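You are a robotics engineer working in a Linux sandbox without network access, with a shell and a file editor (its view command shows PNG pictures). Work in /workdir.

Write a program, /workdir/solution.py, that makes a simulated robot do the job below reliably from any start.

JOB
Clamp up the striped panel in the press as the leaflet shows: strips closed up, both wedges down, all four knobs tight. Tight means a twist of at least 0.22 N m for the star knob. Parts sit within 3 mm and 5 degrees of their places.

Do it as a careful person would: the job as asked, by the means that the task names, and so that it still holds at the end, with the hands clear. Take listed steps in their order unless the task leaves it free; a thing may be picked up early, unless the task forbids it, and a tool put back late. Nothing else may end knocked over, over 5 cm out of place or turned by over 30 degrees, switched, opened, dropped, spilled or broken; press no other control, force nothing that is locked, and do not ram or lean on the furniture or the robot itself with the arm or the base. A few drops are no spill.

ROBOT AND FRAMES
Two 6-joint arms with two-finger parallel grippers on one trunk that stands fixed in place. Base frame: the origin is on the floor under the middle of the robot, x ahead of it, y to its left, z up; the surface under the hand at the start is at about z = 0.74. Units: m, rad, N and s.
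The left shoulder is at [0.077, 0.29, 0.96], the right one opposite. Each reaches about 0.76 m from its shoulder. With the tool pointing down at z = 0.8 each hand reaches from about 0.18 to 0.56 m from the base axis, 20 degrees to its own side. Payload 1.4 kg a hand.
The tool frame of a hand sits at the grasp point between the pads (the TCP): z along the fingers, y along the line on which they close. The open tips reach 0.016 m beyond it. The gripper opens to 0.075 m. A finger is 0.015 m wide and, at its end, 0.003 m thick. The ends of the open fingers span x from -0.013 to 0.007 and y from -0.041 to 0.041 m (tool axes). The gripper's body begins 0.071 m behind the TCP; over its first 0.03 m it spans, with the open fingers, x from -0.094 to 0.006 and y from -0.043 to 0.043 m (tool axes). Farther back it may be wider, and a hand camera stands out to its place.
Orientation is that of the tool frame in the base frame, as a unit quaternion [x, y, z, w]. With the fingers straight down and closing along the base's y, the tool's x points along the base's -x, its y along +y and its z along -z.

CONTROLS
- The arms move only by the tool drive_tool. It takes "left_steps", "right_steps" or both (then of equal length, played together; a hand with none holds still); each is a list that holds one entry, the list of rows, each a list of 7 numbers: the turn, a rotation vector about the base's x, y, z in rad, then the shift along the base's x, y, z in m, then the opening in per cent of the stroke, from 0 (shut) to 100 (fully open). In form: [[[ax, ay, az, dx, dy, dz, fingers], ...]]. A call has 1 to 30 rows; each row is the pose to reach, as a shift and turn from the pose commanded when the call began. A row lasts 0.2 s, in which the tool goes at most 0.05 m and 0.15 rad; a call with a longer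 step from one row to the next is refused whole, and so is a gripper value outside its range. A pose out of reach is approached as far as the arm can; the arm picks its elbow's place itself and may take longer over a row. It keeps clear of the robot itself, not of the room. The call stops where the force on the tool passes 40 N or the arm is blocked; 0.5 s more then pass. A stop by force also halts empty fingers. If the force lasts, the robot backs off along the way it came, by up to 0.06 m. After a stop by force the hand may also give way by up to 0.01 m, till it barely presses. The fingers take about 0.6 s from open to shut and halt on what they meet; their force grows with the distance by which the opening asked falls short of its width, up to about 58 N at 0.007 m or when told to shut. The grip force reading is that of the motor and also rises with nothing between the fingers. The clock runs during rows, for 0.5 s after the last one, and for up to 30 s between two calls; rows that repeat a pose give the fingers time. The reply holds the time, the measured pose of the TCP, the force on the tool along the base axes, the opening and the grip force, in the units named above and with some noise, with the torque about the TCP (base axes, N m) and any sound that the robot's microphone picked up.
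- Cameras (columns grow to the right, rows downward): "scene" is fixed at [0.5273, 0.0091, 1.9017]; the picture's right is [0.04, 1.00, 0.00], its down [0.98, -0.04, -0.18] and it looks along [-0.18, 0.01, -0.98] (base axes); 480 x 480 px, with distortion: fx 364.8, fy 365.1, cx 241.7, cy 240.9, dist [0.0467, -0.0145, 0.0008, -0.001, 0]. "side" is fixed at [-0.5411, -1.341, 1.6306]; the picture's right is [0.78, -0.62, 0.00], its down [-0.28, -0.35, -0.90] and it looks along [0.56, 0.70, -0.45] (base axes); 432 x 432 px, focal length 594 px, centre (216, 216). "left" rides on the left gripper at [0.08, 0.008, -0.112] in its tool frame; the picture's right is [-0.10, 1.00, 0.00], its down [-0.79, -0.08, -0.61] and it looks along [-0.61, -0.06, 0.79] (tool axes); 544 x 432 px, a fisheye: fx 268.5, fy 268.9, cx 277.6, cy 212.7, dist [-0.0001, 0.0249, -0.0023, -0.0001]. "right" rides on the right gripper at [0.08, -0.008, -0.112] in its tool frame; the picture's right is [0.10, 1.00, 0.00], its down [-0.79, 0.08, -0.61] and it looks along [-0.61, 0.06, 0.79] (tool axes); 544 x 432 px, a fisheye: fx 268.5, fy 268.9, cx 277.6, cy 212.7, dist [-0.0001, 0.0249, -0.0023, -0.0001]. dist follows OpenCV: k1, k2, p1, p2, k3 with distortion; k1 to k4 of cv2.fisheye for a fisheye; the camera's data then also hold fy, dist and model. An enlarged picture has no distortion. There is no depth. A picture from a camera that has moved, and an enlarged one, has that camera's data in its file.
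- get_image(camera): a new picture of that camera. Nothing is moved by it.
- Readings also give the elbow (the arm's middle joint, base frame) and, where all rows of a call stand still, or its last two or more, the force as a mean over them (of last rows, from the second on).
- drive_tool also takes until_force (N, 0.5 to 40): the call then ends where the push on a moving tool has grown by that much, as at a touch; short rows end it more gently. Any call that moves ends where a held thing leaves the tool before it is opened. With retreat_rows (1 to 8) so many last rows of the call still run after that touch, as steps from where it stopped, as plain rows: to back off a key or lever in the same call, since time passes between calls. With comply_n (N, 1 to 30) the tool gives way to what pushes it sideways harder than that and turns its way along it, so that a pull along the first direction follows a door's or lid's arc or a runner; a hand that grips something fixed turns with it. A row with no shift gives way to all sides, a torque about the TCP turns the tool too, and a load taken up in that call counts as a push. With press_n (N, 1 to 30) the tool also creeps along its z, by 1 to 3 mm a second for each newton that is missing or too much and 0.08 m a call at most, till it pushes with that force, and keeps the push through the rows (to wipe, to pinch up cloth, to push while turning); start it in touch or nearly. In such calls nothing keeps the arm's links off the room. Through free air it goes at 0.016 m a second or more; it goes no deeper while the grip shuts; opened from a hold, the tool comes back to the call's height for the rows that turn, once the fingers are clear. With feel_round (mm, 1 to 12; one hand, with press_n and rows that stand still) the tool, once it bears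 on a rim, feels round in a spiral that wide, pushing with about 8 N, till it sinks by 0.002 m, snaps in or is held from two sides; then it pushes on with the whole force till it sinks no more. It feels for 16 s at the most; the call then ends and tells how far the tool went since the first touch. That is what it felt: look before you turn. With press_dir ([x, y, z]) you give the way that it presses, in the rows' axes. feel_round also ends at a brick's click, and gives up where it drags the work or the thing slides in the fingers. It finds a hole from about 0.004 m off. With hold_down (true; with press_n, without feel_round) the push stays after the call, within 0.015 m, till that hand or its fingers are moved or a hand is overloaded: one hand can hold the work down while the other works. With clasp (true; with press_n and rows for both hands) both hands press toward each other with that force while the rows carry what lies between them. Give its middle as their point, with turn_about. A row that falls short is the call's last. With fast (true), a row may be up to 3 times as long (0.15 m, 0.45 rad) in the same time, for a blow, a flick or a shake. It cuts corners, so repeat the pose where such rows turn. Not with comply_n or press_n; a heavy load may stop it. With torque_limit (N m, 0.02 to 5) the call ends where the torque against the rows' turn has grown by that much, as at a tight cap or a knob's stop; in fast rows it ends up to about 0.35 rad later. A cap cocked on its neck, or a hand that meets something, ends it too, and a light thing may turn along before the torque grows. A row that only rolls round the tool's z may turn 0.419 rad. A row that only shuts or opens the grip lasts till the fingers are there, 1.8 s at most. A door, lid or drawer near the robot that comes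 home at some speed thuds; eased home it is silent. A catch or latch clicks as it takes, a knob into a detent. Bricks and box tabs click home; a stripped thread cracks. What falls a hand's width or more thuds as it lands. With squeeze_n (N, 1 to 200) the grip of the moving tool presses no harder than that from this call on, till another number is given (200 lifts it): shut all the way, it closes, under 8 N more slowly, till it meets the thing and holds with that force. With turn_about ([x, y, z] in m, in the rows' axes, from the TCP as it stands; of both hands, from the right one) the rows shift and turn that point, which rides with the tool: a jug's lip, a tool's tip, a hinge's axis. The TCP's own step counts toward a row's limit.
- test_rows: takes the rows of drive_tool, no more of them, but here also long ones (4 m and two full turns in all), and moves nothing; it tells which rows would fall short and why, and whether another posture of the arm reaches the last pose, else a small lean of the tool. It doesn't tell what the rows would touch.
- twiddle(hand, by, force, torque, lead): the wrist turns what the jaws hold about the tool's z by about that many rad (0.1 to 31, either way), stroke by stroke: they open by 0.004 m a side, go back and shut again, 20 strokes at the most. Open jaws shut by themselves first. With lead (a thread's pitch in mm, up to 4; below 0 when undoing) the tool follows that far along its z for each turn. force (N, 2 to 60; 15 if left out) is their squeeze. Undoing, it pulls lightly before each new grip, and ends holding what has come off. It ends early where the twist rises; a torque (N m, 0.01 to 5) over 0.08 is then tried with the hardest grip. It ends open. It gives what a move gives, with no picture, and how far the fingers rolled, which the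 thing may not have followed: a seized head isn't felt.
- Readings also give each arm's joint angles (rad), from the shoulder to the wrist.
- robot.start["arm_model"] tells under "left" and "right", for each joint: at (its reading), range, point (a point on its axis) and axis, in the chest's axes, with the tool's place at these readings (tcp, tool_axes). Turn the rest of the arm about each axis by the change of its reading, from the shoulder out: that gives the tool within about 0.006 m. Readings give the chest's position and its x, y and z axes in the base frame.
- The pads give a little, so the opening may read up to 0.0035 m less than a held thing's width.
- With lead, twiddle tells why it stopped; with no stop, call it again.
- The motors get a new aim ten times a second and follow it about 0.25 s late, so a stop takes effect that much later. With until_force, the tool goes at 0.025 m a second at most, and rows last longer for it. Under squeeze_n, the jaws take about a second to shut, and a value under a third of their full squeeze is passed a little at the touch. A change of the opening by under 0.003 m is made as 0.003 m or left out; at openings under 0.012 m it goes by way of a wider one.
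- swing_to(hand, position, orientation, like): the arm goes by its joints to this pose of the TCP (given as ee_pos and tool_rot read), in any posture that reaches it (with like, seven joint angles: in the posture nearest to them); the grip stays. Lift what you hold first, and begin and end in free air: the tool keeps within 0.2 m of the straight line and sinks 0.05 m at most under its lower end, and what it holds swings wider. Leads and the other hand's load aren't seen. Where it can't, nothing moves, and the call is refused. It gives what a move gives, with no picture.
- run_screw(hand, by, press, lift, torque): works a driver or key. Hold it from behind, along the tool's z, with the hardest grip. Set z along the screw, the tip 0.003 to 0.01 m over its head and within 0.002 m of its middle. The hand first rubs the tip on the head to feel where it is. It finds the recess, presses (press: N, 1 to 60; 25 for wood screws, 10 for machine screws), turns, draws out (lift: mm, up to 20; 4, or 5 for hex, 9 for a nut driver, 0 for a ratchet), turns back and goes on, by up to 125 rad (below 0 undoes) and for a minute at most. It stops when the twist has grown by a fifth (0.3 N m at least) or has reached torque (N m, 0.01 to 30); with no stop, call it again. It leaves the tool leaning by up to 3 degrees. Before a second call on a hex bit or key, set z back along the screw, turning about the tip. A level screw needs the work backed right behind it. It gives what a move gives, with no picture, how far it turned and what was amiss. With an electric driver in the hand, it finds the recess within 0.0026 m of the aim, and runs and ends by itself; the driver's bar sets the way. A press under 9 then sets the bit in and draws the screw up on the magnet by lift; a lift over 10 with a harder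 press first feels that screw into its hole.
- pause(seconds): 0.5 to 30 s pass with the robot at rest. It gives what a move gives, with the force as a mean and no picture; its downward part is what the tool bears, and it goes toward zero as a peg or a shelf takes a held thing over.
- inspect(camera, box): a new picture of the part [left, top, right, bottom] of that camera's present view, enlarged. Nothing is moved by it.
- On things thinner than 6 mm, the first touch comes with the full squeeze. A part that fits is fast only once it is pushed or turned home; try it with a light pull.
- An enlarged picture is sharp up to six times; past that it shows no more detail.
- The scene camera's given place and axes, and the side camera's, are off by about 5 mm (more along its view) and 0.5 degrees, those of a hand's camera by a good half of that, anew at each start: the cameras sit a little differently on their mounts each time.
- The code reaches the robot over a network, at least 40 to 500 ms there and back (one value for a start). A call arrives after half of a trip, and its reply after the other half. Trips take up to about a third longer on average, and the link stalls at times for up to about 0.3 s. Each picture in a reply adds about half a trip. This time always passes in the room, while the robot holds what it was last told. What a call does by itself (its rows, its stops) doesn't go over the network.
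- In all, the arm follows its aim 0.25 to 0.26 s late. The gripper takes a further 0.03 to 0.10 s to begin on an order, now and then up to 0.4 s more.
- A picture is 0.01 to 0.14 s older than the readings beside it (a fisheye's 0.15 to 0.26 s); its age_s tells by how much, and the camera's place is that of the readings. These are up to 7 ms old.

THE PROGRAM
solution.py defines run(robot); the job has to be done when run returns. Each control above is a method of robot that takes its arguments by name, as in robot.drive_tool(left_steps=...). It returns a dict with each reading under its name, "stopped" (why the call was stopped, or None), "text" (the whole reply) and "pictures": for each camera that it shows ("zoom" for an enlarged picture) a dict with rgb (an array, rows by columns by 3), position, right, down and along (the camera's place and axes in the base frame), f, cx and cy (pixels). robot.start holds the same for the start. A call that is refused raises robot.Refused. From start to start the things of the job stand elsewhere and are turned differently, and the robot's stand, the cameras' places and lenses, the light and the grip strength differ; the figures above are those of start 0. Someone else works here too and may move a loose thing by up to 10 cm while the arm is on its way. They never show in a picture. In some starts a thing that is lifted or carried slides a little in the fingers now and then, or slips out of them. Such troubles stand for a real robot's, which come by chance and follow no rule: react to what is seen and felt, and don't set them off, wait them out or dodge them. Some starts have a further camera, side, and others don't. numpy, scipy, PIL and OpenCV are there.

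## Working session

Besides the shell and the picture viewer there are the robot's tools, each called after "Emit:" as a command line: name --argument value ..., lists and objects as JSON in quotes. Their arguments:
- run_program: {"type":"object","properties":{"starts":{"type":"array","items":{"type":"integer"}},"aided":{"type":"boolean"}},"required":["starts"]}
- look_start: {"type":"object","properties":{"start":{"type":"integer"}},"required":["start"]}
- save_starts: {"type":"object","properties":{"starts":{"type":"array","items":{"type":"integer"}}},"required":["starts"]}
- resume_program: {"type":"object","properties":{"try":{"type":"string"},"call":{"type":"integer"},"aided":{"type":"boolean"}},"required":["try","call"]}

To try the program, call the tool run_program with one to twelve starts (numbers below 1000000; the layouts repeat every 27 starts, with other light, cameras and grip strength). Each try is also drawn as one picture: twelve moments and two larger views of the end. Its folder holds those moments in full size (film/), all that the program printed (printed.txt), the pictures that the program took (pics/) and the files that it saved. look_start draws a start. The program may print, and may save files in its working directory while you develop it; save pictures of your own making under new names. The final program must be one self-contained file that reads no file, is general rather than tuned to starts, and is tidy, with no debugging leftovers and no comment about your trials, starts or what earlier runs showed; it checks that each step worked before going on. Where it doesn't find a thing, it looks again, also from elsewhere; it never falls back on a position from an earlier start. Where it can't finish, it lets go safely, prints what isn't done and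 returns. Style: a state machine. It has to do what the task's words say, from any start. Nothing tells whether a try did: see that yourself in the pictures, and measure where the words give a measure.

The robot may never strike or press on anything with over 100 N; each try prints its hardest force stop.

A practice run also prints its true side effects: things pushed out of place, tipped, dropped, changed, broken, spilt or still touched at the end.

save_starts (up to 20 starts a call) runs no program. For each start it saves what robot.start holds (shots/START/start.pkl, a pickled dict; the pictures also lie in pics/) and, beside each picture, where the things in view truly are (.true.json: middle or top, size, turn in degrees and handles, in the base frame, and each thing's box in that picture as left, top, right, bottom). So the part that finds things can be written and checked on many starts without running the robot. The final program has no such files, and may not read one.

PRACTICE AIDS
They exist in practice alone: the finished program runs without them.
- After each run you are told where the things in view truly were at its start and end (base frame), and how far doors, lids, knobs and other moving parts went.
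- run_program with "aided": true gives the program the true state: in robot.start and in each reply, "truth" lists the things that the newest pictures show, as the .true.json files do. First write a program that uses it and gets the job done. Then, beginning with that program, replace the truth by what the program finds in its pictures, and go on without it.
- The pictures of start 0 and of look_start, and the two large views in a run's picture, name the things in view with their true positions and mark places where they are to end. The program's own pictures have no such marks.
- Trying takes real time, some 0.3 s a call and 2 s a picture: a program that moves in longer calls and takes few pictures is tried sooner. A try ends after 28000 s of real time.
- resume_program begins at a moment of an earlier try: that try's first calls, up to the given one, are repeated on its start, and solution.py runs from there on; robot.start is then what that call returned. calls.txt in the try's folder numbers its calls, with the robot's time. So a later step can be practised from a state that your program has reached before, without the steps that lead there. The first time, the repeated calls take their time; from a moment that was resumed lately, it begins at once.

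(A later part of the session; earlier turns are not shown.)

```bash
cd /workdir && ls && cat build.sh && wc -l src/* && cat src/a_base.py
```

```text
__pycache__
build.sh
core.py
dev.py
exp_hand.py
lib.py
nt.sh
pics
plot.py
runs
shots
solution.py
src
start0
tmp
tools_m.py
vis.py
#!/bin/bash
cd /workdir; cat src/[a-z]_*.py > core.py
  323 src/a_base.py
   63 src/b_kin.py
  160 src/c_fit.py
  224 src/d_hand.py
    7 src/e_dev.py
  276 src/f_cell.py
  196 src/h_job.py
 1249 total
import time

import cv2
import numpy as np
from scipy.spatial import ConvexHull
from scipy.spatial.transform import Rotation

cv2.setNumThreads(1)
np.set_printoptions(precision=2, suppress=True, linewidth=220)  #D
def note(*a): print(*[round(float(x), 4) if isinstance(x, (float, np.floating)) else x for x in a], file=open("notes.txt", "a"))  #D

# ---------------------------------------------------------------- geometry

X, Y, Z = np.eye(3)
BENCH = 0.74


def rot(v):
    return cv2.Rodrigues(np.asarray(v, float))[0]


def rotvec(R):
    return Rotation.from_matrix(R).as_rotvec()


def wrap(a, period=2 * np.pi):
    return (a + period / 2) % period - period / 2


def skew(v):
    return np.array([[0, -v[2], v[1]], [v[2], 0, -v[0]], [-v[1], v[0], 0]])


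def unit(v):
    return v / np.linalg.norm(v, axis=-1, keepdims=True)


class Pose:
    """A rigid placement; `a @ b` chains two, `a(points)` maps points."""

    def __init__(self, p=(0, 0, 0), R=np.eye(3)):
        self.p, self.R = np.array(p, float), np.array(R, float)

    @staticmethod
    def flat(x, y, z, yaw=0.0):
        return Pose((x, y, z), rot(Z * yaw))

    def __matmul__(self, other):
        return Pose(self.p + self.R @ other.p, self.R @ other.R)

    def __call__(self, points):
        return np.asarray(points, float) @ self.R.T + self.p

    @property
    def inv(self):
        return Pose(-self.R.T @ self.p, self.R.T)

    @property
    def yaw(self):
        return np.arctan2(self.R[1, 0], self.R[0, 0])

    @property
    def tilt(self):
        return np.arccos(np.clip(self.R[2, 2], -1, 1))

    def shifted(self, d):
        return Pose(self.p + d, self.R)

    def nudged(self, twist, pivot=None):
        """Shift by twist[:3] and turn by twist[3:] about the pivot, in the outer frame's axes."""
        pivot = self.p if pivot is None else pivot
        M = rot(twist[3:])
        return Pose(pivot + M @ (self.p - pivot) + twist[:3], M @ self.R)

    @staticmethod
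    def of(twist):
        return Pose(twist[:3], rot(twist[3:]))

    def twist_to(self, other):
        return np.r_[other.p - self.p, rotvec(other.R @ self.R.T)]


def tool_axes(heading, lean=0.0):
    """Jaws level and across the heading; the fingers lean from straight down toward the heading."""
    return rot(Z * heading) @ rot(-Y * lean) @ np.diag([-1.0, 1.0, -1.0])


# ---------------------------------------------------------------- shapes

BOX_EDGES = [(0, 1), (2, 3), (4, 5), (6, 7), (0, 2), (1, 3), (4, 6), (5, 7), (0, 4), (1, 5), (2, 6), (3, 7)]


def box(x0, x1, y0, y1, z0, z1):
    return np.array([[x, y, z] for x in (x0, x1) for y in (y0, y1) for z in (z0, z1)], float)


def ring(x, y, z, r, n=16):
    a = np.arange(n) * 2 * np.pi / n
    return np.c_[x + r * np.cos(a), y + r * np.sin(a), np.full(n, z)]


def post(x, y, r, z0, z1):
    return np.r_[ring(x, y, z0, r, 10), ring(x, y, z1, r, 10)]


def faces(corners):
    """The planes (normal, offset) round the convex solid with these corners."""
    return np.unique(np.round(ConvexHull(corners).equations, 7), axis=0)


def depth_in(points, solid):
    """Positive inside the solid, negative outside."""
    return -(points @ solid[:, :3].T + solid[:, 3]).max(-1)


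def line_samples(a, b, step):
    a, d = np.asarray(a, float), np.subtract(b, a)
    n = max(2, int(np.linalg.norm(d) / step))
    return a + np.outer((np.arange(n) + 0.5) / n, d), np.tile(unit(d), (n, 1))


def loop_samples(points):
    return points, unit(np.roll(points, -1, 0) - np.roll(points, 1, 0))


class Shape:
    """Convex solids, and points with tangents on the edges that a camera can see."""

    def __init__(self, boxes=(), curves=(), studs=(), solids=(), step=0.004):
        self.studs = studs
        self.solids = [faces(corners) for corners in boxes]
        parts = [self._real(*line_samples(c[a], c[b], step)) for c in boxes for a, b in BOX_EDGES] + list(curves)
        self.P, self.T = (np.concatenate(x) for x in zip(*parts))
        others = [post(x, y, r * 0.97, z0, z1) for x, y, r, z0, z1 in studs] + list(solids)
        self.solids += [faces(corners) for corners in others]
        self.corners = np.concatenate(list(boxes) + others)
        self.skin = np.r_[self.corners, self.P]
        self.low, self.high = self.corners.min(0), self.corners.max(0)
        self.middle = (self.low + self.high) / 2
        self.radius = np.linalg.norm(self.corners - self.middle, axis=1).max()

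    def _real(self, P, T):
        """Drop edge points that lie inside the union of the boxes or on a flat part of its skin."""
        u = unit(np.cross(T, [0.36, 0.48, 0.8]))
        a = (np.arange(16) * np.pi / 8 + 0.1)[:, None, None]
        around = P + 3e-4 * (np.cos(a) * u + np.sin(a) * np.cross(T, u))
        filled = np.any([depth_in(around, s) > 0 for s in self.solids], 0).sum(0)
        keep = (np.abs(filled - 8) > 1) & (filled < 15)
        return P[keep], T[keep]

    def edges(self, eye):
        """The fixed edges and the outlines of the round studs as seen from the eye."""
        parts = [(self.P, self.T)]
        for x, y, r, z0, z1 in self.studs:
            toward = np.arctan2(eye[1] - y, eye[0] - x)
            half = np.arccos(r / max(np.hypot(eye[0] - x, eye[1] - y), 1.01 * r))
            for a in (toward - half, toward + half):
                u, v = x + r * np.cos(a), y + r * np.sin(a)
                parts.append(line_samples((u, v, z0), (u, v, z1), 0.0025))
        return tuple(np.concatenate(x) for x in zip(*parts))

    def gap(self, points, beyond):
        """About how near the points come to this shape; anything over `beyond` is not told apart."""
        points = points[np.all((points > self.low - beyond) & (points < self.high + beyond), 1)]
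        return min(beyond, *(-depth_in(points, s).max() for s in self.solids)) if len(points) else beyond

    def hides(self, points, eye):
        """Which of the points this shape covers from the eye (all in its own frame)."""
        D = eye - points
        along = np.clip(((self.middle - points) * D).sum(1) / (D * D).sum(1), 0, 1)
        near = np.flatnonzero(np.linalg.norm(points + along[:, None] * D - self.middle, axis=1) < self.radius)
        covered = np.zeros(len(points), bool)
        for solid in self.solids if len(near) else ():
            height = points[near] @ solid[:, :3].T + solid[:, 3] + 1e-4
            slope = D[near] @ solid[:, :3].T
            slope[np.abs(slope) < 1e-12] = 1e-12
            t = -height / slope
            covered[near] |= np.where(slope < 0, t, 0).max(1).clip(0) < np.where(slope > 0, t, 1).min(1).clip(None, 1)
        return covered


def gap_between(shape, other, pose, beyond):
    """About how near another shape, at that pose in this one's frame, comes to it."""
    middle = pose(other.middle)
    if np.linalg.norm(middle - np.clip(middle, shape.low, shape.high)) > other.radius + beyond:
        return beyond
    return min(shape.gap(pose(other.skin), beyond), other.gap(pose.inv(shape.skin), beyond))


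# The press's frame: origin on the bench amid the studs, x toward the fence.
RUNNER_TOP, PANEL_TOP, BAR_TOP, STUD_TOP = 0.032, 0.050, 0.070, 0.084
FENCE_X, RAIL_END_X, RAIL_Y = 0.1085, -0.084, 0.1212
STUD_X, STUD_Y, SLOT_Y = 0.1213, 0.0551, 0.1002
STRIP_HALF, STRIP_HEIGHT, TONGUE = 0.120, 0.018, 0.004


def press_shape():
    boxes = [box(-0.1362, 0.1360, -0.1422, 0.1422, 0, 0.012), box(FENCE_X, 0.1345, -0.1362, 0.1362, 0.012, 0.047)]
    curves, studs = [], []
    for s in (-1, 1):
        block = box(-0.1343, -0.1030, s * 0.0821, s * 0.1182, 0.012, 0.0472)
        block[[5, 7], 0] = -0.1085
        boxes += [block,
                  box(RAIL_END_X, FENCE_X, s * RAIL_Y, s * 0.1362, 0.012, 0.041),
                  box(-0.1103, FENCE_X, s * STUD_Y - 0.013, s * STUD_Y + 0.013, 0.012, RUNNER_TOP),
                  box(-0.1343, -0.1103, s * STUD_Y - 0.013, s * STUD_Y + 0.013, 0.012, 0.047)]
        for e in (-1, 1):
            studs.append((e * STUD_X, s * STUD_Y, 0.004, 0.047, STUD_TOP - 0.001))
            curves += [loop_samples(ring(e * STUD_X, s * STUD_Y, STUD_TOP, 0.003, 8)),
                       loop_samples(ring(e * 0.0902, s * 0.0221, 0.01201, 0.0038, 8))]
    return Shape(boxes, curves, studs)


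def strip_shape(width, tongues=False):
    """Along x, standing on z = 0; the width is that of the top face."""
    boxes = [box(-STRIP_HALF, STRIP_HALF, -width / 2, width / 2, 0, STRIP_HEIGHT)]
    if tongues:
        boxes.append(box(-STRIP_HALF, STRIP_HALF, -width / 2 - TONGUE, width / 2 + TONGUE, 0.006, 0.012))
    return Shape(boxes)


def bar_shape():
    holes = [loop_samples(ring(e * STUD_X, 0, 0.02001, 0.005, 14)) for e in (-1, 1)]
    return Shape([box(-0.136, 0.136, -0.013, 0.013, 0, 0.020)], holes)


def wedge_shape():
    """The upright face looks along +x, the sloping one along -x."""
    body = box(-0.0135, 0.0135, -0.015, 0.015, 0, 0.045)
    body[[0, 2], 0] = -0.0065
    return Shape([body], step=0.002)


def knob_shape():
    """A lobe points along x."""
    a = np.arange(42) * np.pi / 21
    r = 0.0175 + 0.0013 * np.cos(6 * a)
    stars = [np.c_[r * np.cos(a), r * np.sin(a), np.full(len(a), z)] for z in (0.0105, 0.0203)]
    rings = [ring(0, 0, 0.02201, r, n) for r, n in ((0.0161, 30), (0.00624, 24), (0.0043, 20))]
    return Shape(curves=[loop_samples(c) for c in stars + rings],
                 solids=[post(0, 0, 0.0165, 0.0105, 0.0219), post(0, 0, 0.010, 0, 0.0105)])


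SHAPES = {"press": press_shape(), "wide ash": strip_shape(0.036), "narrow ash": strip_shape(0.026),
          "wide walnut": strip_shape(0.028, True), "narrow walnut": strip_shape(0.020, True),
          "bar": bar_shape(), "wedge": wedge_shape(), "knob": knob_shape()}


# ---------------------------------------------------------------- pictures

class View:
    """One picture with its lens; points are given in the camera's own frame."""

    def __init__(self, picture):
        u, _, v = np.linalg.svd(np.array([picture["right"], picture["down"], picture["along"]], float).T)
        self.given = Pose(picture["position"], u @ v)
        self.rgb = np.asarray(picture["rgb"])
        self.focal = np.array([picture["f"], picture.get("fy", picture["f"])], float)
        self.centre = np.array([picture["cx"], picture["cy"]], float)
        self.dist = np.array(picture.get("dist", np.zeros(5)), float)
        self.fisheye = picture.get("model") == "fisheye"
        self.size = np.array(self.rgb.shape[1::-1])
        self._smooth = self._maps = None

    def pixels(self, C):
        k, xy = self.dist, C[..., :2]
        if self.fisheye:
            r = np.linalg.norm(xy, axis=-1)
            t = np.arctan2(r, C[..., 2])
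            s = t * t
            n = xy * (t * (1 + s * (k[0] + s * (k[1] + s * (k[2] + s * k[3])))) / np.maximum(r, 1e-9))[..., None]
        else:
            n = xy / np.maximum(C[..., 2:], 1e-4)
            s = np.minimum((n * n).sum(-1, keepdims=True), 2)
            n = n * (1 + s * (k[0] + s * (k[1] + s * k[4])) + 2 * (n @ k[[3, 2]])[..., None]) + s * k[[3, 2]]
        return n * self.focal + self.centre

    def shows(self, C, margin=4):
        uv = self.pixels(C)
        inside = (C[..., 2] > 0.01) & np.all((uv > margin) & (uv < self.size - 1 - margin), -1)
        return inside & (np.linalg.norm(uv - self.centre, axis=-1) < 1.1 * self.focal[0]) if self.fisheye else inside

    def gradient(self, C):
        """Pixels per metre of a point's motion: N x 2 x 3."""
        uv = self.pixels(C)
        return np.stack([(self.pixels(C + 1e-5 * e) - uv) / 1e-5 for e in (X, Y, Z)], -1)

    @property
    def smooth(self):
        if self._smooth is None:
            self._smooth = cv2.GaussianBlur(np.sqrt(self.rgb.astype(np.float32) + 8) * 16, (0, 0), 0.7)
        return self._smooth

    @property
    def edge_maps(self):
        """For each of eight normal directions, the distance to the nearest edge that has it."""
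        if self._maps is None:
            image = cv2.GaussianBlur(self.smooth, (0, 0), 0.8)
            gx, gy = cv2.Sobel(image, -1, 1, 0), cv2.Sobel(image, -1, 0, 1)
            size = np.hypot(gx, gy)
            best = size.argmax(2)[..., None]
            gx, gy = (np.take_along_axis(g, best, 2)[..., 0] for g in (gx, gy))
            low = max(12.0, 3.0 * np.percentile(size.max(2), 30))
            edge = cv2.Canny(gx.astype(np.int16), gy.astype(np.int16), low, 1.8 * low, L2gradient=True) > 0
            direction = np.arctan2(gy, gx) * 8 / np.pi
            self._maps = np.stack([cv2.distanceTransform(
                np.uint8(~(edge & (np.abs(wrap(direction - k, 8)) < 1.1))), cv2.DIST_L2, 3) for k in range(8)])
        return self._maps

    def edge_peaks(self, uv, normal, reach, keep=3):
        """Offsets and strengths of the clearest colour steps along each normal."""
        s = np.arange(-reach - 1.5, reach + 1.51, 0.5)
        along = np.c_[-normal[:, 1], normal[:, 0]]
        profile = 0
        for side in (-1.5, 0, 1.5):
            g = ((uv + side * along)[:, None] + s[:, None] * normal[:, None]).astype(np.float32)
            profile = profile + cv2.remap(self.smooth, g[..., 0], g[..., 1], cv2.INTER_CUBIC, borderMode=cv2.BORDER_REPLICATE)
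        step = np.linalg.norm(profile[:, 2:] - profile[:, :-2], axis=2) / 5.2
        a, b, c = step[:, :-2], step[:, 1:-1], step[:, 2:]
        strength = np.where((b > a) & (b >= c) & (b > 2.5), b, 0)
        offset = s[2:-2] + np.clip(0.25 * (a - c) / np.minimum(a - 2 * b + c, -1e-6), -0.5, 0.5)
        order = np.argsort(-strength, 1)[:, :keep]
        return np.take_along_axis(offset, order, 1), np.take_along_axis(strength, order, 1)
```

```bash
cd /workdir && cat src/b_kin.py src/c_fit.py
```

```text
# ---------------------------------------------------------------- kinematics

SIDE = {"left": 1, "right": -1}
SHOULDER_X, SHOULDER_Y, SHOULDER_Z, SHOULDER_OUT = 0.06, 0.30, 0.96, 0.02
UPPER_ARM, FOREARM, WRIST, HAND = 0.264, np.array([0.245, 0, 0.06]), 0.074, np.array([0.1664, 0, -0.044])
FLANGE_TO_TOOL = np.array([[0, 0, 1.0], [0, 1, 0], [-1, 0, 0]])
JOINT_LOW = np.array([-2.4, -1.4, 0.42, -1.48, 0.10, -2.0])
JOINT_HIGH = np.array([2.4, 2.0, 2.9, 1.48, 3.04, 2.0])


def shoulder(side):
    return np.array([SHOULDER_X, side * SHOULDER_Y, SHOULDER_Z])


def chain(side, q):
    """The tool's pose, and a point on and the axis of each of the six joints."""
    R1 = rot(-side * q[0] * Z)
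    R2 = R1 @ rot(q[1] * Y)
    R3 = R2 @ rot((q[2] - np.pi / 2) * Y)
    R4 = R3 @ rot(q[3] * Y)
    R5 = R4 @ rot(side * (q[4] - np.pi / 2) * Z)
    R6 = R5 @ rot(-side * q[5] * X)
    points = np.cumsum([shoulder(side), R1[:, 0] * SHOULDER_OUT, R2[:, 2] * UPPER_ARM, R3 @ FOREARM, R4[:, 0] * WRIST, 0 * X], 0)
    axes = np.array([-side * Z, R1[:, 1], R1[:, 1], R1[:, 1], side * R4[:, 2], -side * R5[:, 0]])
    return Pose(points[5] + R6 @ HAND, R6 @ FLANGE_TO_TOOL), points, axes


def forward(side, q):
    return chain(side, q)[0]


def jacobian(side, q):
    tool, points, axes = chain(side, q)
    return np.r_[np.cross(axes, tool.p - points).T, axes.T]


def inverse(side, tool):
    """The joint angles for a tool pose, elbow up, or None if the arm is too short."""
    flange = tool.R @ FLANGE_TO_TOOL.T
    wrist = tool.p - flange @ HAND - shoulder(side)
    swing = np.arctan2(wrist[1], wrist[0])
    R1 = rot(swing * Z)
    pointing = R1.T @ flange[:, 0]
    pitch, sway = np.arctan2(-pointing[2], pointing[0]), np.arcsin(np.clip(pointing[1], -1, 1))
    out = np.hypot(wrist[0], wrist[1]) - SHOULDER_OUT - WRIST * np.cos(pitch)
    up = wrist[2] + WRIST * np.sin(pitch)
    forearm = np.linalg.norm(FOREARM)
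    cosine = (out * out + up * up - UPPER_ARM ** 2 - forearm ** 2) / (2 * UPPER_ARM * forearm)
    if abs(cosine) > 1:
        return None
    bend = np.arccos(cosine)
    q2 = np.arctan2(out, up) - np.arctan2(forearm * np.sin(bend), UPPER_ARM + forearm * cosine)
    q3 = bend + np.arctan2(FOREARM[2], FOREARM[0])
    roll = (R1 @ rot(pitch * Y) @ rot(sway * Z)).T @ flange
    return np.array([-side * swing, q2, q3, pitch - q2 - q3 + np.pi / 2, np.pi / 2 + side * sway,
                     -side * np.arctan2(roll[2, 1], roll[1, 1])])


def joint_room(q):
    """How far the posture is from the nearest joint limit; negative beyond it."""
    return -1.0 if q is None else min((q - JOINT_LOW).min(), (JOINT_HIGH - q).min())


# ---------------------------------------------------------------- matching shapes to pictures

FIXED = np.zeros((6, 0))
RANDOM = np.random.default_rng(1)


def lying(shift, turn):
    """The spread of a thing that may slide and turn on a level surface."""
    return np.diag([shift, shift, 0, 0, 0, turn])[:, [0, 1, 5]]


def loose(shift, turn):
    return np.diag(np.r_[np.broadcast_to(shift, 3), np.broadcast_to(turn, 3)])


class Item:
    """A shape in a match. The spread's columns are its one-sigma twists; a rider moves with the camera."""

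    def __init__(self, shape, pose, spread=FIXED, rides=False, measured=True, outline=False):
        self.shape, self.start, self.pose, self.spread = shape, pose, pose, spread
        self.rides, self.measured, self.outline = rides, measured, outline
        self.seen, self.agree = 0, 0.0


class Match:
    """Finds the camera's and the items' poses at which the items' edges meet those in the pictures."""

    def __init__(self, views, camera, spread, items):
        self.views, self.start, self.camera, self.spread, self.items = views, camera, camera, spread, items
        ends = np.cumsum([spread.shape[1]] + [item.spread.shape[1] for item in items])
        self.own = slice(0, ends[0])
        for item, a, b in zip(items, ends, ends[1:]):
            item.own = slice(a, b)
        self.z = np.zeros(ends[-1])
        self.cov = np.eye(ends[-1])
        self.score = 0.0
        self._place(self.z)
        self._sample()

    def _place(self, z):
        self.z = z
        self.camera = self.start.nudged(self.spread @ z[self.own])
        for item in self.items:
            item.pose = item.start.nudged(item.spread @ z[item.own])
            item.frame = self.start if item.rides else self.camera
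            item.local = item.frame.inv @ item.pose

    def _sample(self):
        """Choose the edge points that are in view, each in the sharpest picture that shows it."""
        self.groups = []
        eyes = [item.local.inv for item in self.items]
        for item, eye in zip(self.items, eyes):
            if not item.measured:
                continue
            P, T = item.shape.edges(eye.p)
            C = item.local(P)
            which = np.full(len(P), -1)
            for k, view in sorted(enumerate(self.views), key=lambda e: e[1].focal[0]):
                which[view.shows(C)] = k
            keep = np.flatnonzero(which >= 0)
            for other, inward in zip(self.items, eyes):
                if len(keep) and not item.outline:
                    keep = keep[~other.shape.hides(inward(C[keep]), inward.p)]
            for k, view in enumerate(self.views):
                mine = keep[which[keep] == k]
                if len(mine):
                    length = np.linalg.norm(view.pixels(item.local(P[mine] + 1e-3 * T[mine])) - view.pixels(C[mine]), axis=1)
                    self.groups.append((item, view, P[mine], T[mine], np.clip(length * 1.5, 0, 1)))

    def _project(self):
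        """For each picture: the points' pixels, normals, weights, items and their motion per variable."""
        out = {}
        for item, view, P, T, weight in self.groups:
            C = item.local(P)
            uv, G = view.pixels(C), view.gradient(C)
            tangent = unit(np.einsum("nij,nj->ni", G, T @ item.local.R.T) + 1e-9)
            G = G @ item.frame.R.T
            J = np.zeros((len(P), 2, len(self.z)))
            lever = P @ item.pose.R.T
            J[..., item.own] = np.concatenate([G, np.cross(lever[:, None], G)], 2) @ item.spread
            if not item.rides:
                lever = lever + item.pose.p - self.camera.p
                J[..., self.own] = -np.concatenate([G, np.cross(lever[:, None], G)], 2) @ self.spread
            owner = np.full(len(P), self.items.index(item))
            out.setdefault(view, []).append((uv, np.c_[-tangent[:, 1], tangent[:, 0]], weight, owner, J))
        return [(view, *(np.concatenate(x) for x in zip(*parts))) for view, parts in out.items()]

    def search(self, tries=3, crowd=1200):
        """Anneal a crowd of guesses on the edge maps, then refine the best distinct ones."""
        total = sum(len(group[2]) for group in self.groups)
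        if total < 12:
            return self.refine()
        parts = []
        for view, uv, normal, weight, _, J in self._project():
            pick = RANDOM.random(len(uv)) < weight * 350 / total
            facing = np.round(np.arctan2(normal[pick, 1], normal[pick, 0]) * 8 / np.pi).astype(int) % 8
            parts.append((view, np.float32(uv[pick]), facing, np.float32(J[pick])))
        motion = np.concatenate([J.reshape(-1, len(self.z)) for *_, J in parts])
        _, size, axes = np.linalg.svd(motion / np.sqrt(max(len(motion), 1) / 2), full_matrices=False)
        axes, size = axes[size > 1.0], size[size > 1.0]
        if not len(size):
            return self.refine()
        parts = [(view, uv, facing, J @ np.float32(axes.T)) for view, uv, facing, J in parts]

        def cost(guesses, blur):
            misses = []
            for view, uv, facing, J in parts:
                at = (uv[..., None] + J @ np.float32(guesses.T) + 0.5).astype(np.int32)
                x, y = np.clip(at[:, 0], 0, view.size[0] - 1), np.clip(at[:, 1], 0, view.size[1] - 1)
                misses.append(np.minimum(view.edge_maps[facing[:, None], y, x] / blur, 1))
            return np.concatenate(misses).mean(0) + 0.004 * (guesses ** 2).sum(1)

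        guesses = RANDOM.normal(size=(2 * crowd, len(size))) * 1.2
        guesses[0] = 0
        for blur in np.geomspace(np.clip(size[0] * 0.6, 3, 14), 2.5, 6):
            best = guesses[np.argsort(cost(guesses, blur))[:crowd // 12]]
            step = np.minimum(blur * 0.45 / size, 0.6)
            guesses = np.r_[best, np.repeat(best, 11, 0) + RANDOM.normal(size=(11 * len(best), len(size))) * step]
        guesses = guesses[np.argsort(cost(guesses, 2.5))]
        results = []
        for _ in range(tries):
            if len(guesses):
                self._place(guesses[0] @ axes)
                self.refine((5, 3, 2))
                results.append((self.score, self.z))
                guesses = guesses[np.linalg.norm((guesses - guesses[0]) * size, axis=1) > 4]
        self._place(max(results, key=lambda r: r[0])[1])
        return self.refine((3, 2, 2))

    def refine(self, reaches=(5, 3, 2, 2)):
        """Robust least squares on the colour steps found across the edges."""
        self._sample()
        for item in self.items:
            item.seen, item.agree = 0, 0.0
        if not self.groups:
            return self
        for reach in reaches:
            rows = [(np.einsum("ni,nik->nk", normal, J), weight, owner, *view.edge_peaks(uv, normal, reach))
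                    for view, uv, normal, weight, owner, J in self._project()]
            A, weight, owner, offset, strength = (np.concatenate(x) for x in zip(*rows))
            trust = np.minimum(strength / 10, 1) * (strength / np.maximum(strength[:, :1], 1e-6)) ** 0.5
            step = np.zeros(len(self.z))
            for width in np.geomspace(reach / 2, max(reach / 5, 0.5), 4):
                miss = offset - (A @ step)[:, None]
                pull = trust / (1 + (miss / width) ** 2) ** 2
                nearest = pull.argmax(1)[:, None]
                w = np.take_along_axis(pull, nearest, 1)[:, 0] * weight / max(width, 1.2) ** 2
                information = (A.T * w) @ A + np.eye(len(step))
                step = np.linalg.solve(information, A.T @ (w * np.take_along_axis(offset, nearest, 1)[:, 0]) - self.z)
            self._place(self.z + step)
        hit = ((np.abs(offset - (A @ step)[:, None]) < 1.0) & (strength > 3)).any(1) * weight
        for k, item in enumerate(self.items):
            item.seen = weight[owner == k].sum()
            item.agree = hit[owner == k].sum() / max(item.seen, 1)
        self.cov = np.linalg.inv(information)
        self.agree = hit.sum() / max(weight.sum(), 1)
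        self.score = self.agree - 0.002 * self.z @ self.z
        return self
```

```bash
cd /workdir && cat src/d_hand.py src/e_dev.py
```

```text
# ---------------------------------------------------------------- one arm

STROKE = 0.075
MOUNT = {"left": Pose((0.08, 0.008, -0.1117), rot([-0.4961, -0.5473, 1.6017])),
         "right": Pose((0.08, -0.008, -0.1113), rot([-0.5330, -0.4837, 1.4156]))}
PLAY = np.array([3.2, 1.0, 0.2, 0.6, 1.4, 1.0]) * 1e-3
FRICTION = np.array([4.5, 15.5, 9.0, 9.5, 9.7, 7.7]) * 1e-3
STIFFNESS = np.array([80.0, 80.0, 80.0, 10.0, 10.0, 10.0])
FLEX = np.array([0, 0.83, 0.12, 6.9, 7.8, 0]) * 1e-3
# What the readings leave out: joint offsets, the base's and the tip's twist, a passing twist, the wrist's flex.
ERROR_MEAN = np.r_[0, 3, 3, 22, 0, 0, 6, 0, -2, 0, -15, 0, np.zeros(13)] * 1e-3
PASSING = np.r_[[0.5] * 3, [1.7] * 3] * 1e-3
ERROR_SPREAD = np.r_[np.r_[5, 7, 4, 35, 16, 30, 12, 9, 5, 6, 8, 9, 2.5, 2.5, 2.5, 6, 6, 6] * 1e-3, PASSING, 2.5e-3]

FINGER_OUTLINES = np.array([[[3.8, 0.1, 15.2], [-4.4, 0, 15.0], [-6.7, 0, 14.4], [-19.0, 0, 0.2], [-31.0, 0.7, -13.4]],
                            [[3.8, 0.1, 15.2], [6.5, 1.5, 12.4], [6.4, 2.9, 5.2], [6.7, 6.4, -15.4], [8.8, 11.2, -29.7]]]) * 1e-3
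FINGER_SECTIONS = np.array([[-6, 5, 2, 16], [-13, 7, 3, 8], [-33, 7, 6.5, -15], [-80, 10, 26, -68]]) * 1e-3
TRUNK = Shape([box(-0.1, 0.165, -0.436, 0.436, 0.795, 0.857)],
              solids=[post(SHOULDER_X, s * SHOULDER_Y, 0.06, 0.857, 1.0) for s in (-1, 1)], step=0.01)
# The room that the robot itself keeps free round a hand, whatever its opening.
BULK = Shape([box(-0.095, 0.010, -0.062, 0.062, -0.085, -0.042)], step=0.01, solids=[
    np.r_[box(-0.013, 0.007, -0.047, 0.047, 0.015, 0.016), box(-0.06, 0.01, -0.062, 0.062, -0.043, -0.042)],
    box(-0.085, -0.005, -0.045, 0.045, -0.21, -0.085), box(0.06, 0.103, -0.022, 0.022, -0.133, -0.1)])
_HANDS = {}


class Trouble(Exception):
    """A step did not go as planned."""


def hand_shape(width):
    """The gripper and its camera in the tool's frame, with the fingers' outlines as edges."""
    key = round(width, 4)
    if key not in _HANDS:
        solids = [box(-0.094, 0.010, -0.045, 0.045, -0.105, -0.066), box(-0.085, -0.005, -0.04, 0.04, -0.21, -0.105),
                  MOUNT["left"](box(-0.013, 0.013, -0.013, 0.013, -0.026, -0.001)) * [1, 1.7, 1] - [0, 0.0136, 0]]
        curves = []
        for s in (-1, 1):
            sections = [[[x, s * (key / 2 + y), z] for x in (x0, x1) for y in (0, thick)] for x0, x1, thick, z in FINGER_SECTIONS]
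            solids += [np.array(sections[0] + sections[1] + sections[2]), np.array(sections[2] + sections[3])]
            for outline in (FINGER_OUTLINES + [0, key / 2, 0]) * [1, s, 1]:
                curves += [line_samples(a, b, 0.001) for a, b in zip(outline, outline[1:])]
        _HANDS[key] = shape = Shape(curves=curves, solids=solids)
        shape.skin = np.r_[shape.corners, shape.P[::5]]
    return _HANDS[key]


def gravity_torque(side, q):
    tool, points, axes = chain(side, q)
    centres = np.r_[(points[1:4] + points[2:5]) / 2, tool([[-0.044, 0, -0.09]])]
    carried = np.array([11.8, 9.8, 4.4, 9.8]) * (np.arange(6)[:, None] <= [1, 2, 3, 5])
    lever = carried @ centres - carried.sum(1)[:, None] * points
    return axes[:, 1] * lever[:, 0] - axes[:, 0] * lever[:, 1]


class Hand:
    """Moves one arm by its joints, and learns from its camera where the readings are wrong."""

    def __init__(self, robot, name):
        self.robot, self.name, self.side = robot, name, SIDE[name]
        self.mount = MOUNT[name]
        self.errors, self.cov = ERROR_MEAN.copy(), np.diag(ERROR_SPREAD ** 2)
        self.lead = np.array([-FRICTION, FRICTION]) + [0, -0.0007, -0.0023, 0.0009, 0, 0]
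        self.q = np.delete(robot.start[name + "_joint angles"], 2)
        self._read(robot.start)
        self.aim, self.looked_at = self.motors.copy(), self.q
        self.opening, self.held, self.grasp, self.parked = STROKE, None, None, False

    def _read(self, reply):
        q = np.delete(reply[self.name + "_joint angles"], 2)
        told = Pose(reply[self.name + "_ee_pos"], Rotation.from_quat(reply[self.name + "_tool_rot"]).as_matrix())
        weight = np.r_[[5e3] * 3, [1e3] * 3]
        self.motors = q + np.linalg.lstsq(np.r_[jacobian(self.side, q) * weight[:, None], np.eye(6) * 2e3],
                                          np.r_[forward(self.side, q).twist_to(told) * weight, np.zeros(6)], rcond=None)[0]
        self.q = np.clip(self.q, self.motors - PLAY, self.motors + PLAY)
        self.width = reply[self.name + "_grip_width"]
        self.force, self.moment = np.array(reply[self.name + "_ft_force"]), np.array(reply[self.name + "_moment"])

    # ---- where the tool truly is

    def _model(self, errors):
        base = Pose().nudged(errors[6:12], shoulder(self.side))
        return base, Pose.of(errors[12:18] + errors[18:24]), FLEX + np.eye(6)[3] * errors[24]

    def tool_at(self, q, errors=None):
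        errors = self.errors if errors is None else errors
        base, tip, flex = self._model(errors)
        return base @ forward(self.side, q + errors[:6] + flex * gravity_torque(self.side, q)) @ tip

    @property
    def tool(self):
        return self.tool_at(self.q)

    def solve(self, pose, room=0.0):
        """The joint readings that bring the tool to this pose, or None."""
        base, tip, flex = self._model(self.errors)
        q = inverse(self.side, base.inv @ pose @ tip.inv)
        if q is not None:
            q = q - self.errors[:6]
            q = q - flex * gravity_torque(self.side, q)
        return q if joint_room(q) >= room else None

    def trunk_gap(self, q, held=None, grasp=None):
        """How near the hand, and what it holds, come to the robot's own trunk."""
        told = forward(self.side, q)
        bodies = [(BULK, told)] + ([(held.shape, told @ grasp)] if held else [])
        return min(gap_between(TRUNK, shape, pose, 0.02) for shape, pose in bodies)

    def picture(self, zoom=None):
        if zoom is None:
            return View(self.robot.get_image(camera=self.name)["pictures"][self.name])
        return View(self.robot.inspect(camera=self.name, box=zoom)["pictures"]["zoom"])

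    def camera_spread(self):
        """The camera's expected pose and the twists by which the errors may move it."""
        keep = np.exp(-np.linalg.norm(self.q - self.looked_at) / 0.4 - 0.1)
        fade = np.r_[np.ones(18), [keep] * 6, 1]
        self.errors, self.looked_at = self.errors * fade, self.q
        self.cov = self.cov * np.outer(fade, fade) + np.diag(np.r_[np.zeros(18), (1 - keep ** 2) * PASSING ** 2, 0])
        camera = self.tool @ self.mount
        return camera, np.array([camera.twist_to(self.tool_at(self.q, self.errors + 0.01 * e) @ self.mount) / 0.01
                                 for e in np.linalg.cholesky(self.cov).T]).T

    def learn(self, match):
        root, own = np.linalg.cholesky(self.cov), match.own
        n = len(root)
        self.errors = self.errors + root @ match.z[own][:n]
        self.cov = root @ (match.cov[own, own][:n, :n] + 1e-4 * np.eye(n)) @ root.T

    def find_fingers(self):
        """Measure the camera's place on its mount from the fingers' outlines."""
        fingers = Item(hand_shape(self.width), Pose(), outline=True)
        match = Match([self.picture([180, 130, 376, 286])], MOUNT[self.name], loose(0.0025, 0.004), [fingers]).search(4, 2400)
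        if fingers.agree > 0.6:
            self.mount = match.camera
        return fingers.agree > 0.6

    # ---- moving

    def park(self):
        if not self.parked:
            self.anchor(Pose((0.17, 0.42 * self.side, 1.0), tool_axes(0.85 * self.side)))
            self.parked = True

    def anchor(self, told):
        """Swing to a pose of the readings, which also makes the commanded pose known again."""
        turn, aim = Rotation.from_matrix(told.R).as_quat(), inverse(self.side, told)
        try:
            self._read(self.robot.swing_to(hand=self.name, position=told.p.tolist(), orientation=turn.tolist(),
                                           like=np.insert(aim, 2, 0).tolist()))
        except self.robot.Refused as refusal:
            raise Trouble(f"the {self.name} arm cannot swing: {refusal}")
        self.aim = aim

    def _drive(self, aims, **options):
        """Command these joint angles, one a row, with more rows wherever a step is too long."""
        poses = [forward(self.side, self.aim)]
        for a, b in zip([self.aim] + aims, aims):
            step = poses[-1].twist_to(forward(self.side, b))
            n = int(max(np.linalg.norm(step[:3]) / 0.043, np.linalg.norm(step[3:]) / 0.13)) + 1
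            poses += [forward(self.side, a + (b - a) * (k + 1) / n) for k in range(n)]
        fingers = float(np.clip(100 * self.opening / STROKE, 0, 100))
        self.aim, self.parked = aims[-1], False
        for first in range(0, len(poses) - 1, 30):
            rows = [np.roll(poses[first].twist_to(pose), 3).tolist() + [fingers] for pose in poses[first + 1:first + 31]]
            reply = self.robot.drive_tool(**{self.name + "_steps": [rows]}, **options)
            self._read(reply)
            if reply["stopped"]:
                self.aim = self.motors.copy()
                raise Trouble(f"the {self.name} arm stopped: {reply['stopped']}")
            if "out of reach" in reply["text"]:
                self.aim = self.motors.copy()
                self.anchor(forward(self.side, self.motors))
                raise Trouble(f"the {self.name} arm fell short")

    def _give(self, q, force):
        """How far the joints' aims must lie ahead for the tool to exert this force and moment."""
        force = np.array(force, float)
        if self.held:
            tool, weight = forward(self.side, q), self.held.weight * Z
            force += np.r_[weight, np.cross(tool.R @ self.grasp(self.held.shape.middle), weight)]
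        return jacobian(self.side, q).T @ force / STIFFNESS

    def can_push(self, pose, force):
        q = self.solve(pose)
        if q is None:
            return False
        aim = q + self._give(q, force)
        return joint_room(aim) > -0.02 and self.trunk_gap(aim) > 0.005

    def follow(self, path, force=np.zeros(6), ramp=None, learn=0.25, **options):
        """Run through joint angles, leading each joint by its play and friction, and end exerting the force."""
        last, motors, aims = self.q, self.motors, []
        lead = np.clip(self.aim - motors - self._give(last, np.zeros(6)), *self.lead)
        for k, q in enumerate(path):
            moves = np.abs(q - last) > 4e-4
            ahead = np.where(moves, q + PLAY * np.sign(q - last), motors)
            lead = np.clip(lead + 5 * (ahead - motors), *self.lead)
            last, motors = np.where(moves, q, last), ahead
            aims.append(motors + lead + self._give(q, force * min((k + 1) / (ramp or len(path)), 1)))
        self._drive(aims, **options)
        note("move", self.name, len(path), "dq", (self.q - path[-1]) * 1e3, "dp", (self.tool.p - self.tool_at(path[-1]).p) * 1e3, "F", self.force, self.moment, "w", self.width)  #D
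        self.lead -= learn * np.clip(self.motors - motors, -0.01, 0.01) * (self.lead == lead)

    def line(self, start, poses, step, turn=0.08):
        """Joint angles along straight lines through the poses, or None if any is out of reach."""
        path = []
        for a, b in zip([start] + list(poses), poses):
            twist = a.twist_to(b)
            n = int(max(np.linalg.norm(twist[:3]) / step, np.linalg.norm(twist[3:]) / turn)) + 1
            path += [self.solve(a.nudged(twist * (k + 1) / n), -0.04) for k in range(n)]
        return None if any(q is None for q in path) else path

    def move(self, *poses, step=0.008, **options):
        path = self.line(self.tool, poses, step)
        if path is None:
            raise Trouble(f"the {self.name} arm cannot reach")
        self.follow(path, **options)

    def set_opening(self, width):
        self.opening = min(width, STROKE)
        self._drive([self.aim])
class DEV:  #D
    n = 0  #D
    @staticmethod  #D
    def show(m):  #D
        import dev  #D
        DEV.n += 1; note("  pic", DEV.n)  #D
        cv2.imwrite(f"m{DEV.n:03d}.jpg", dev.grid([dev.draw(m, k) for k in range(len(m.views))], len(m.views))[..., ::-1], [1, 88])  #D
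```

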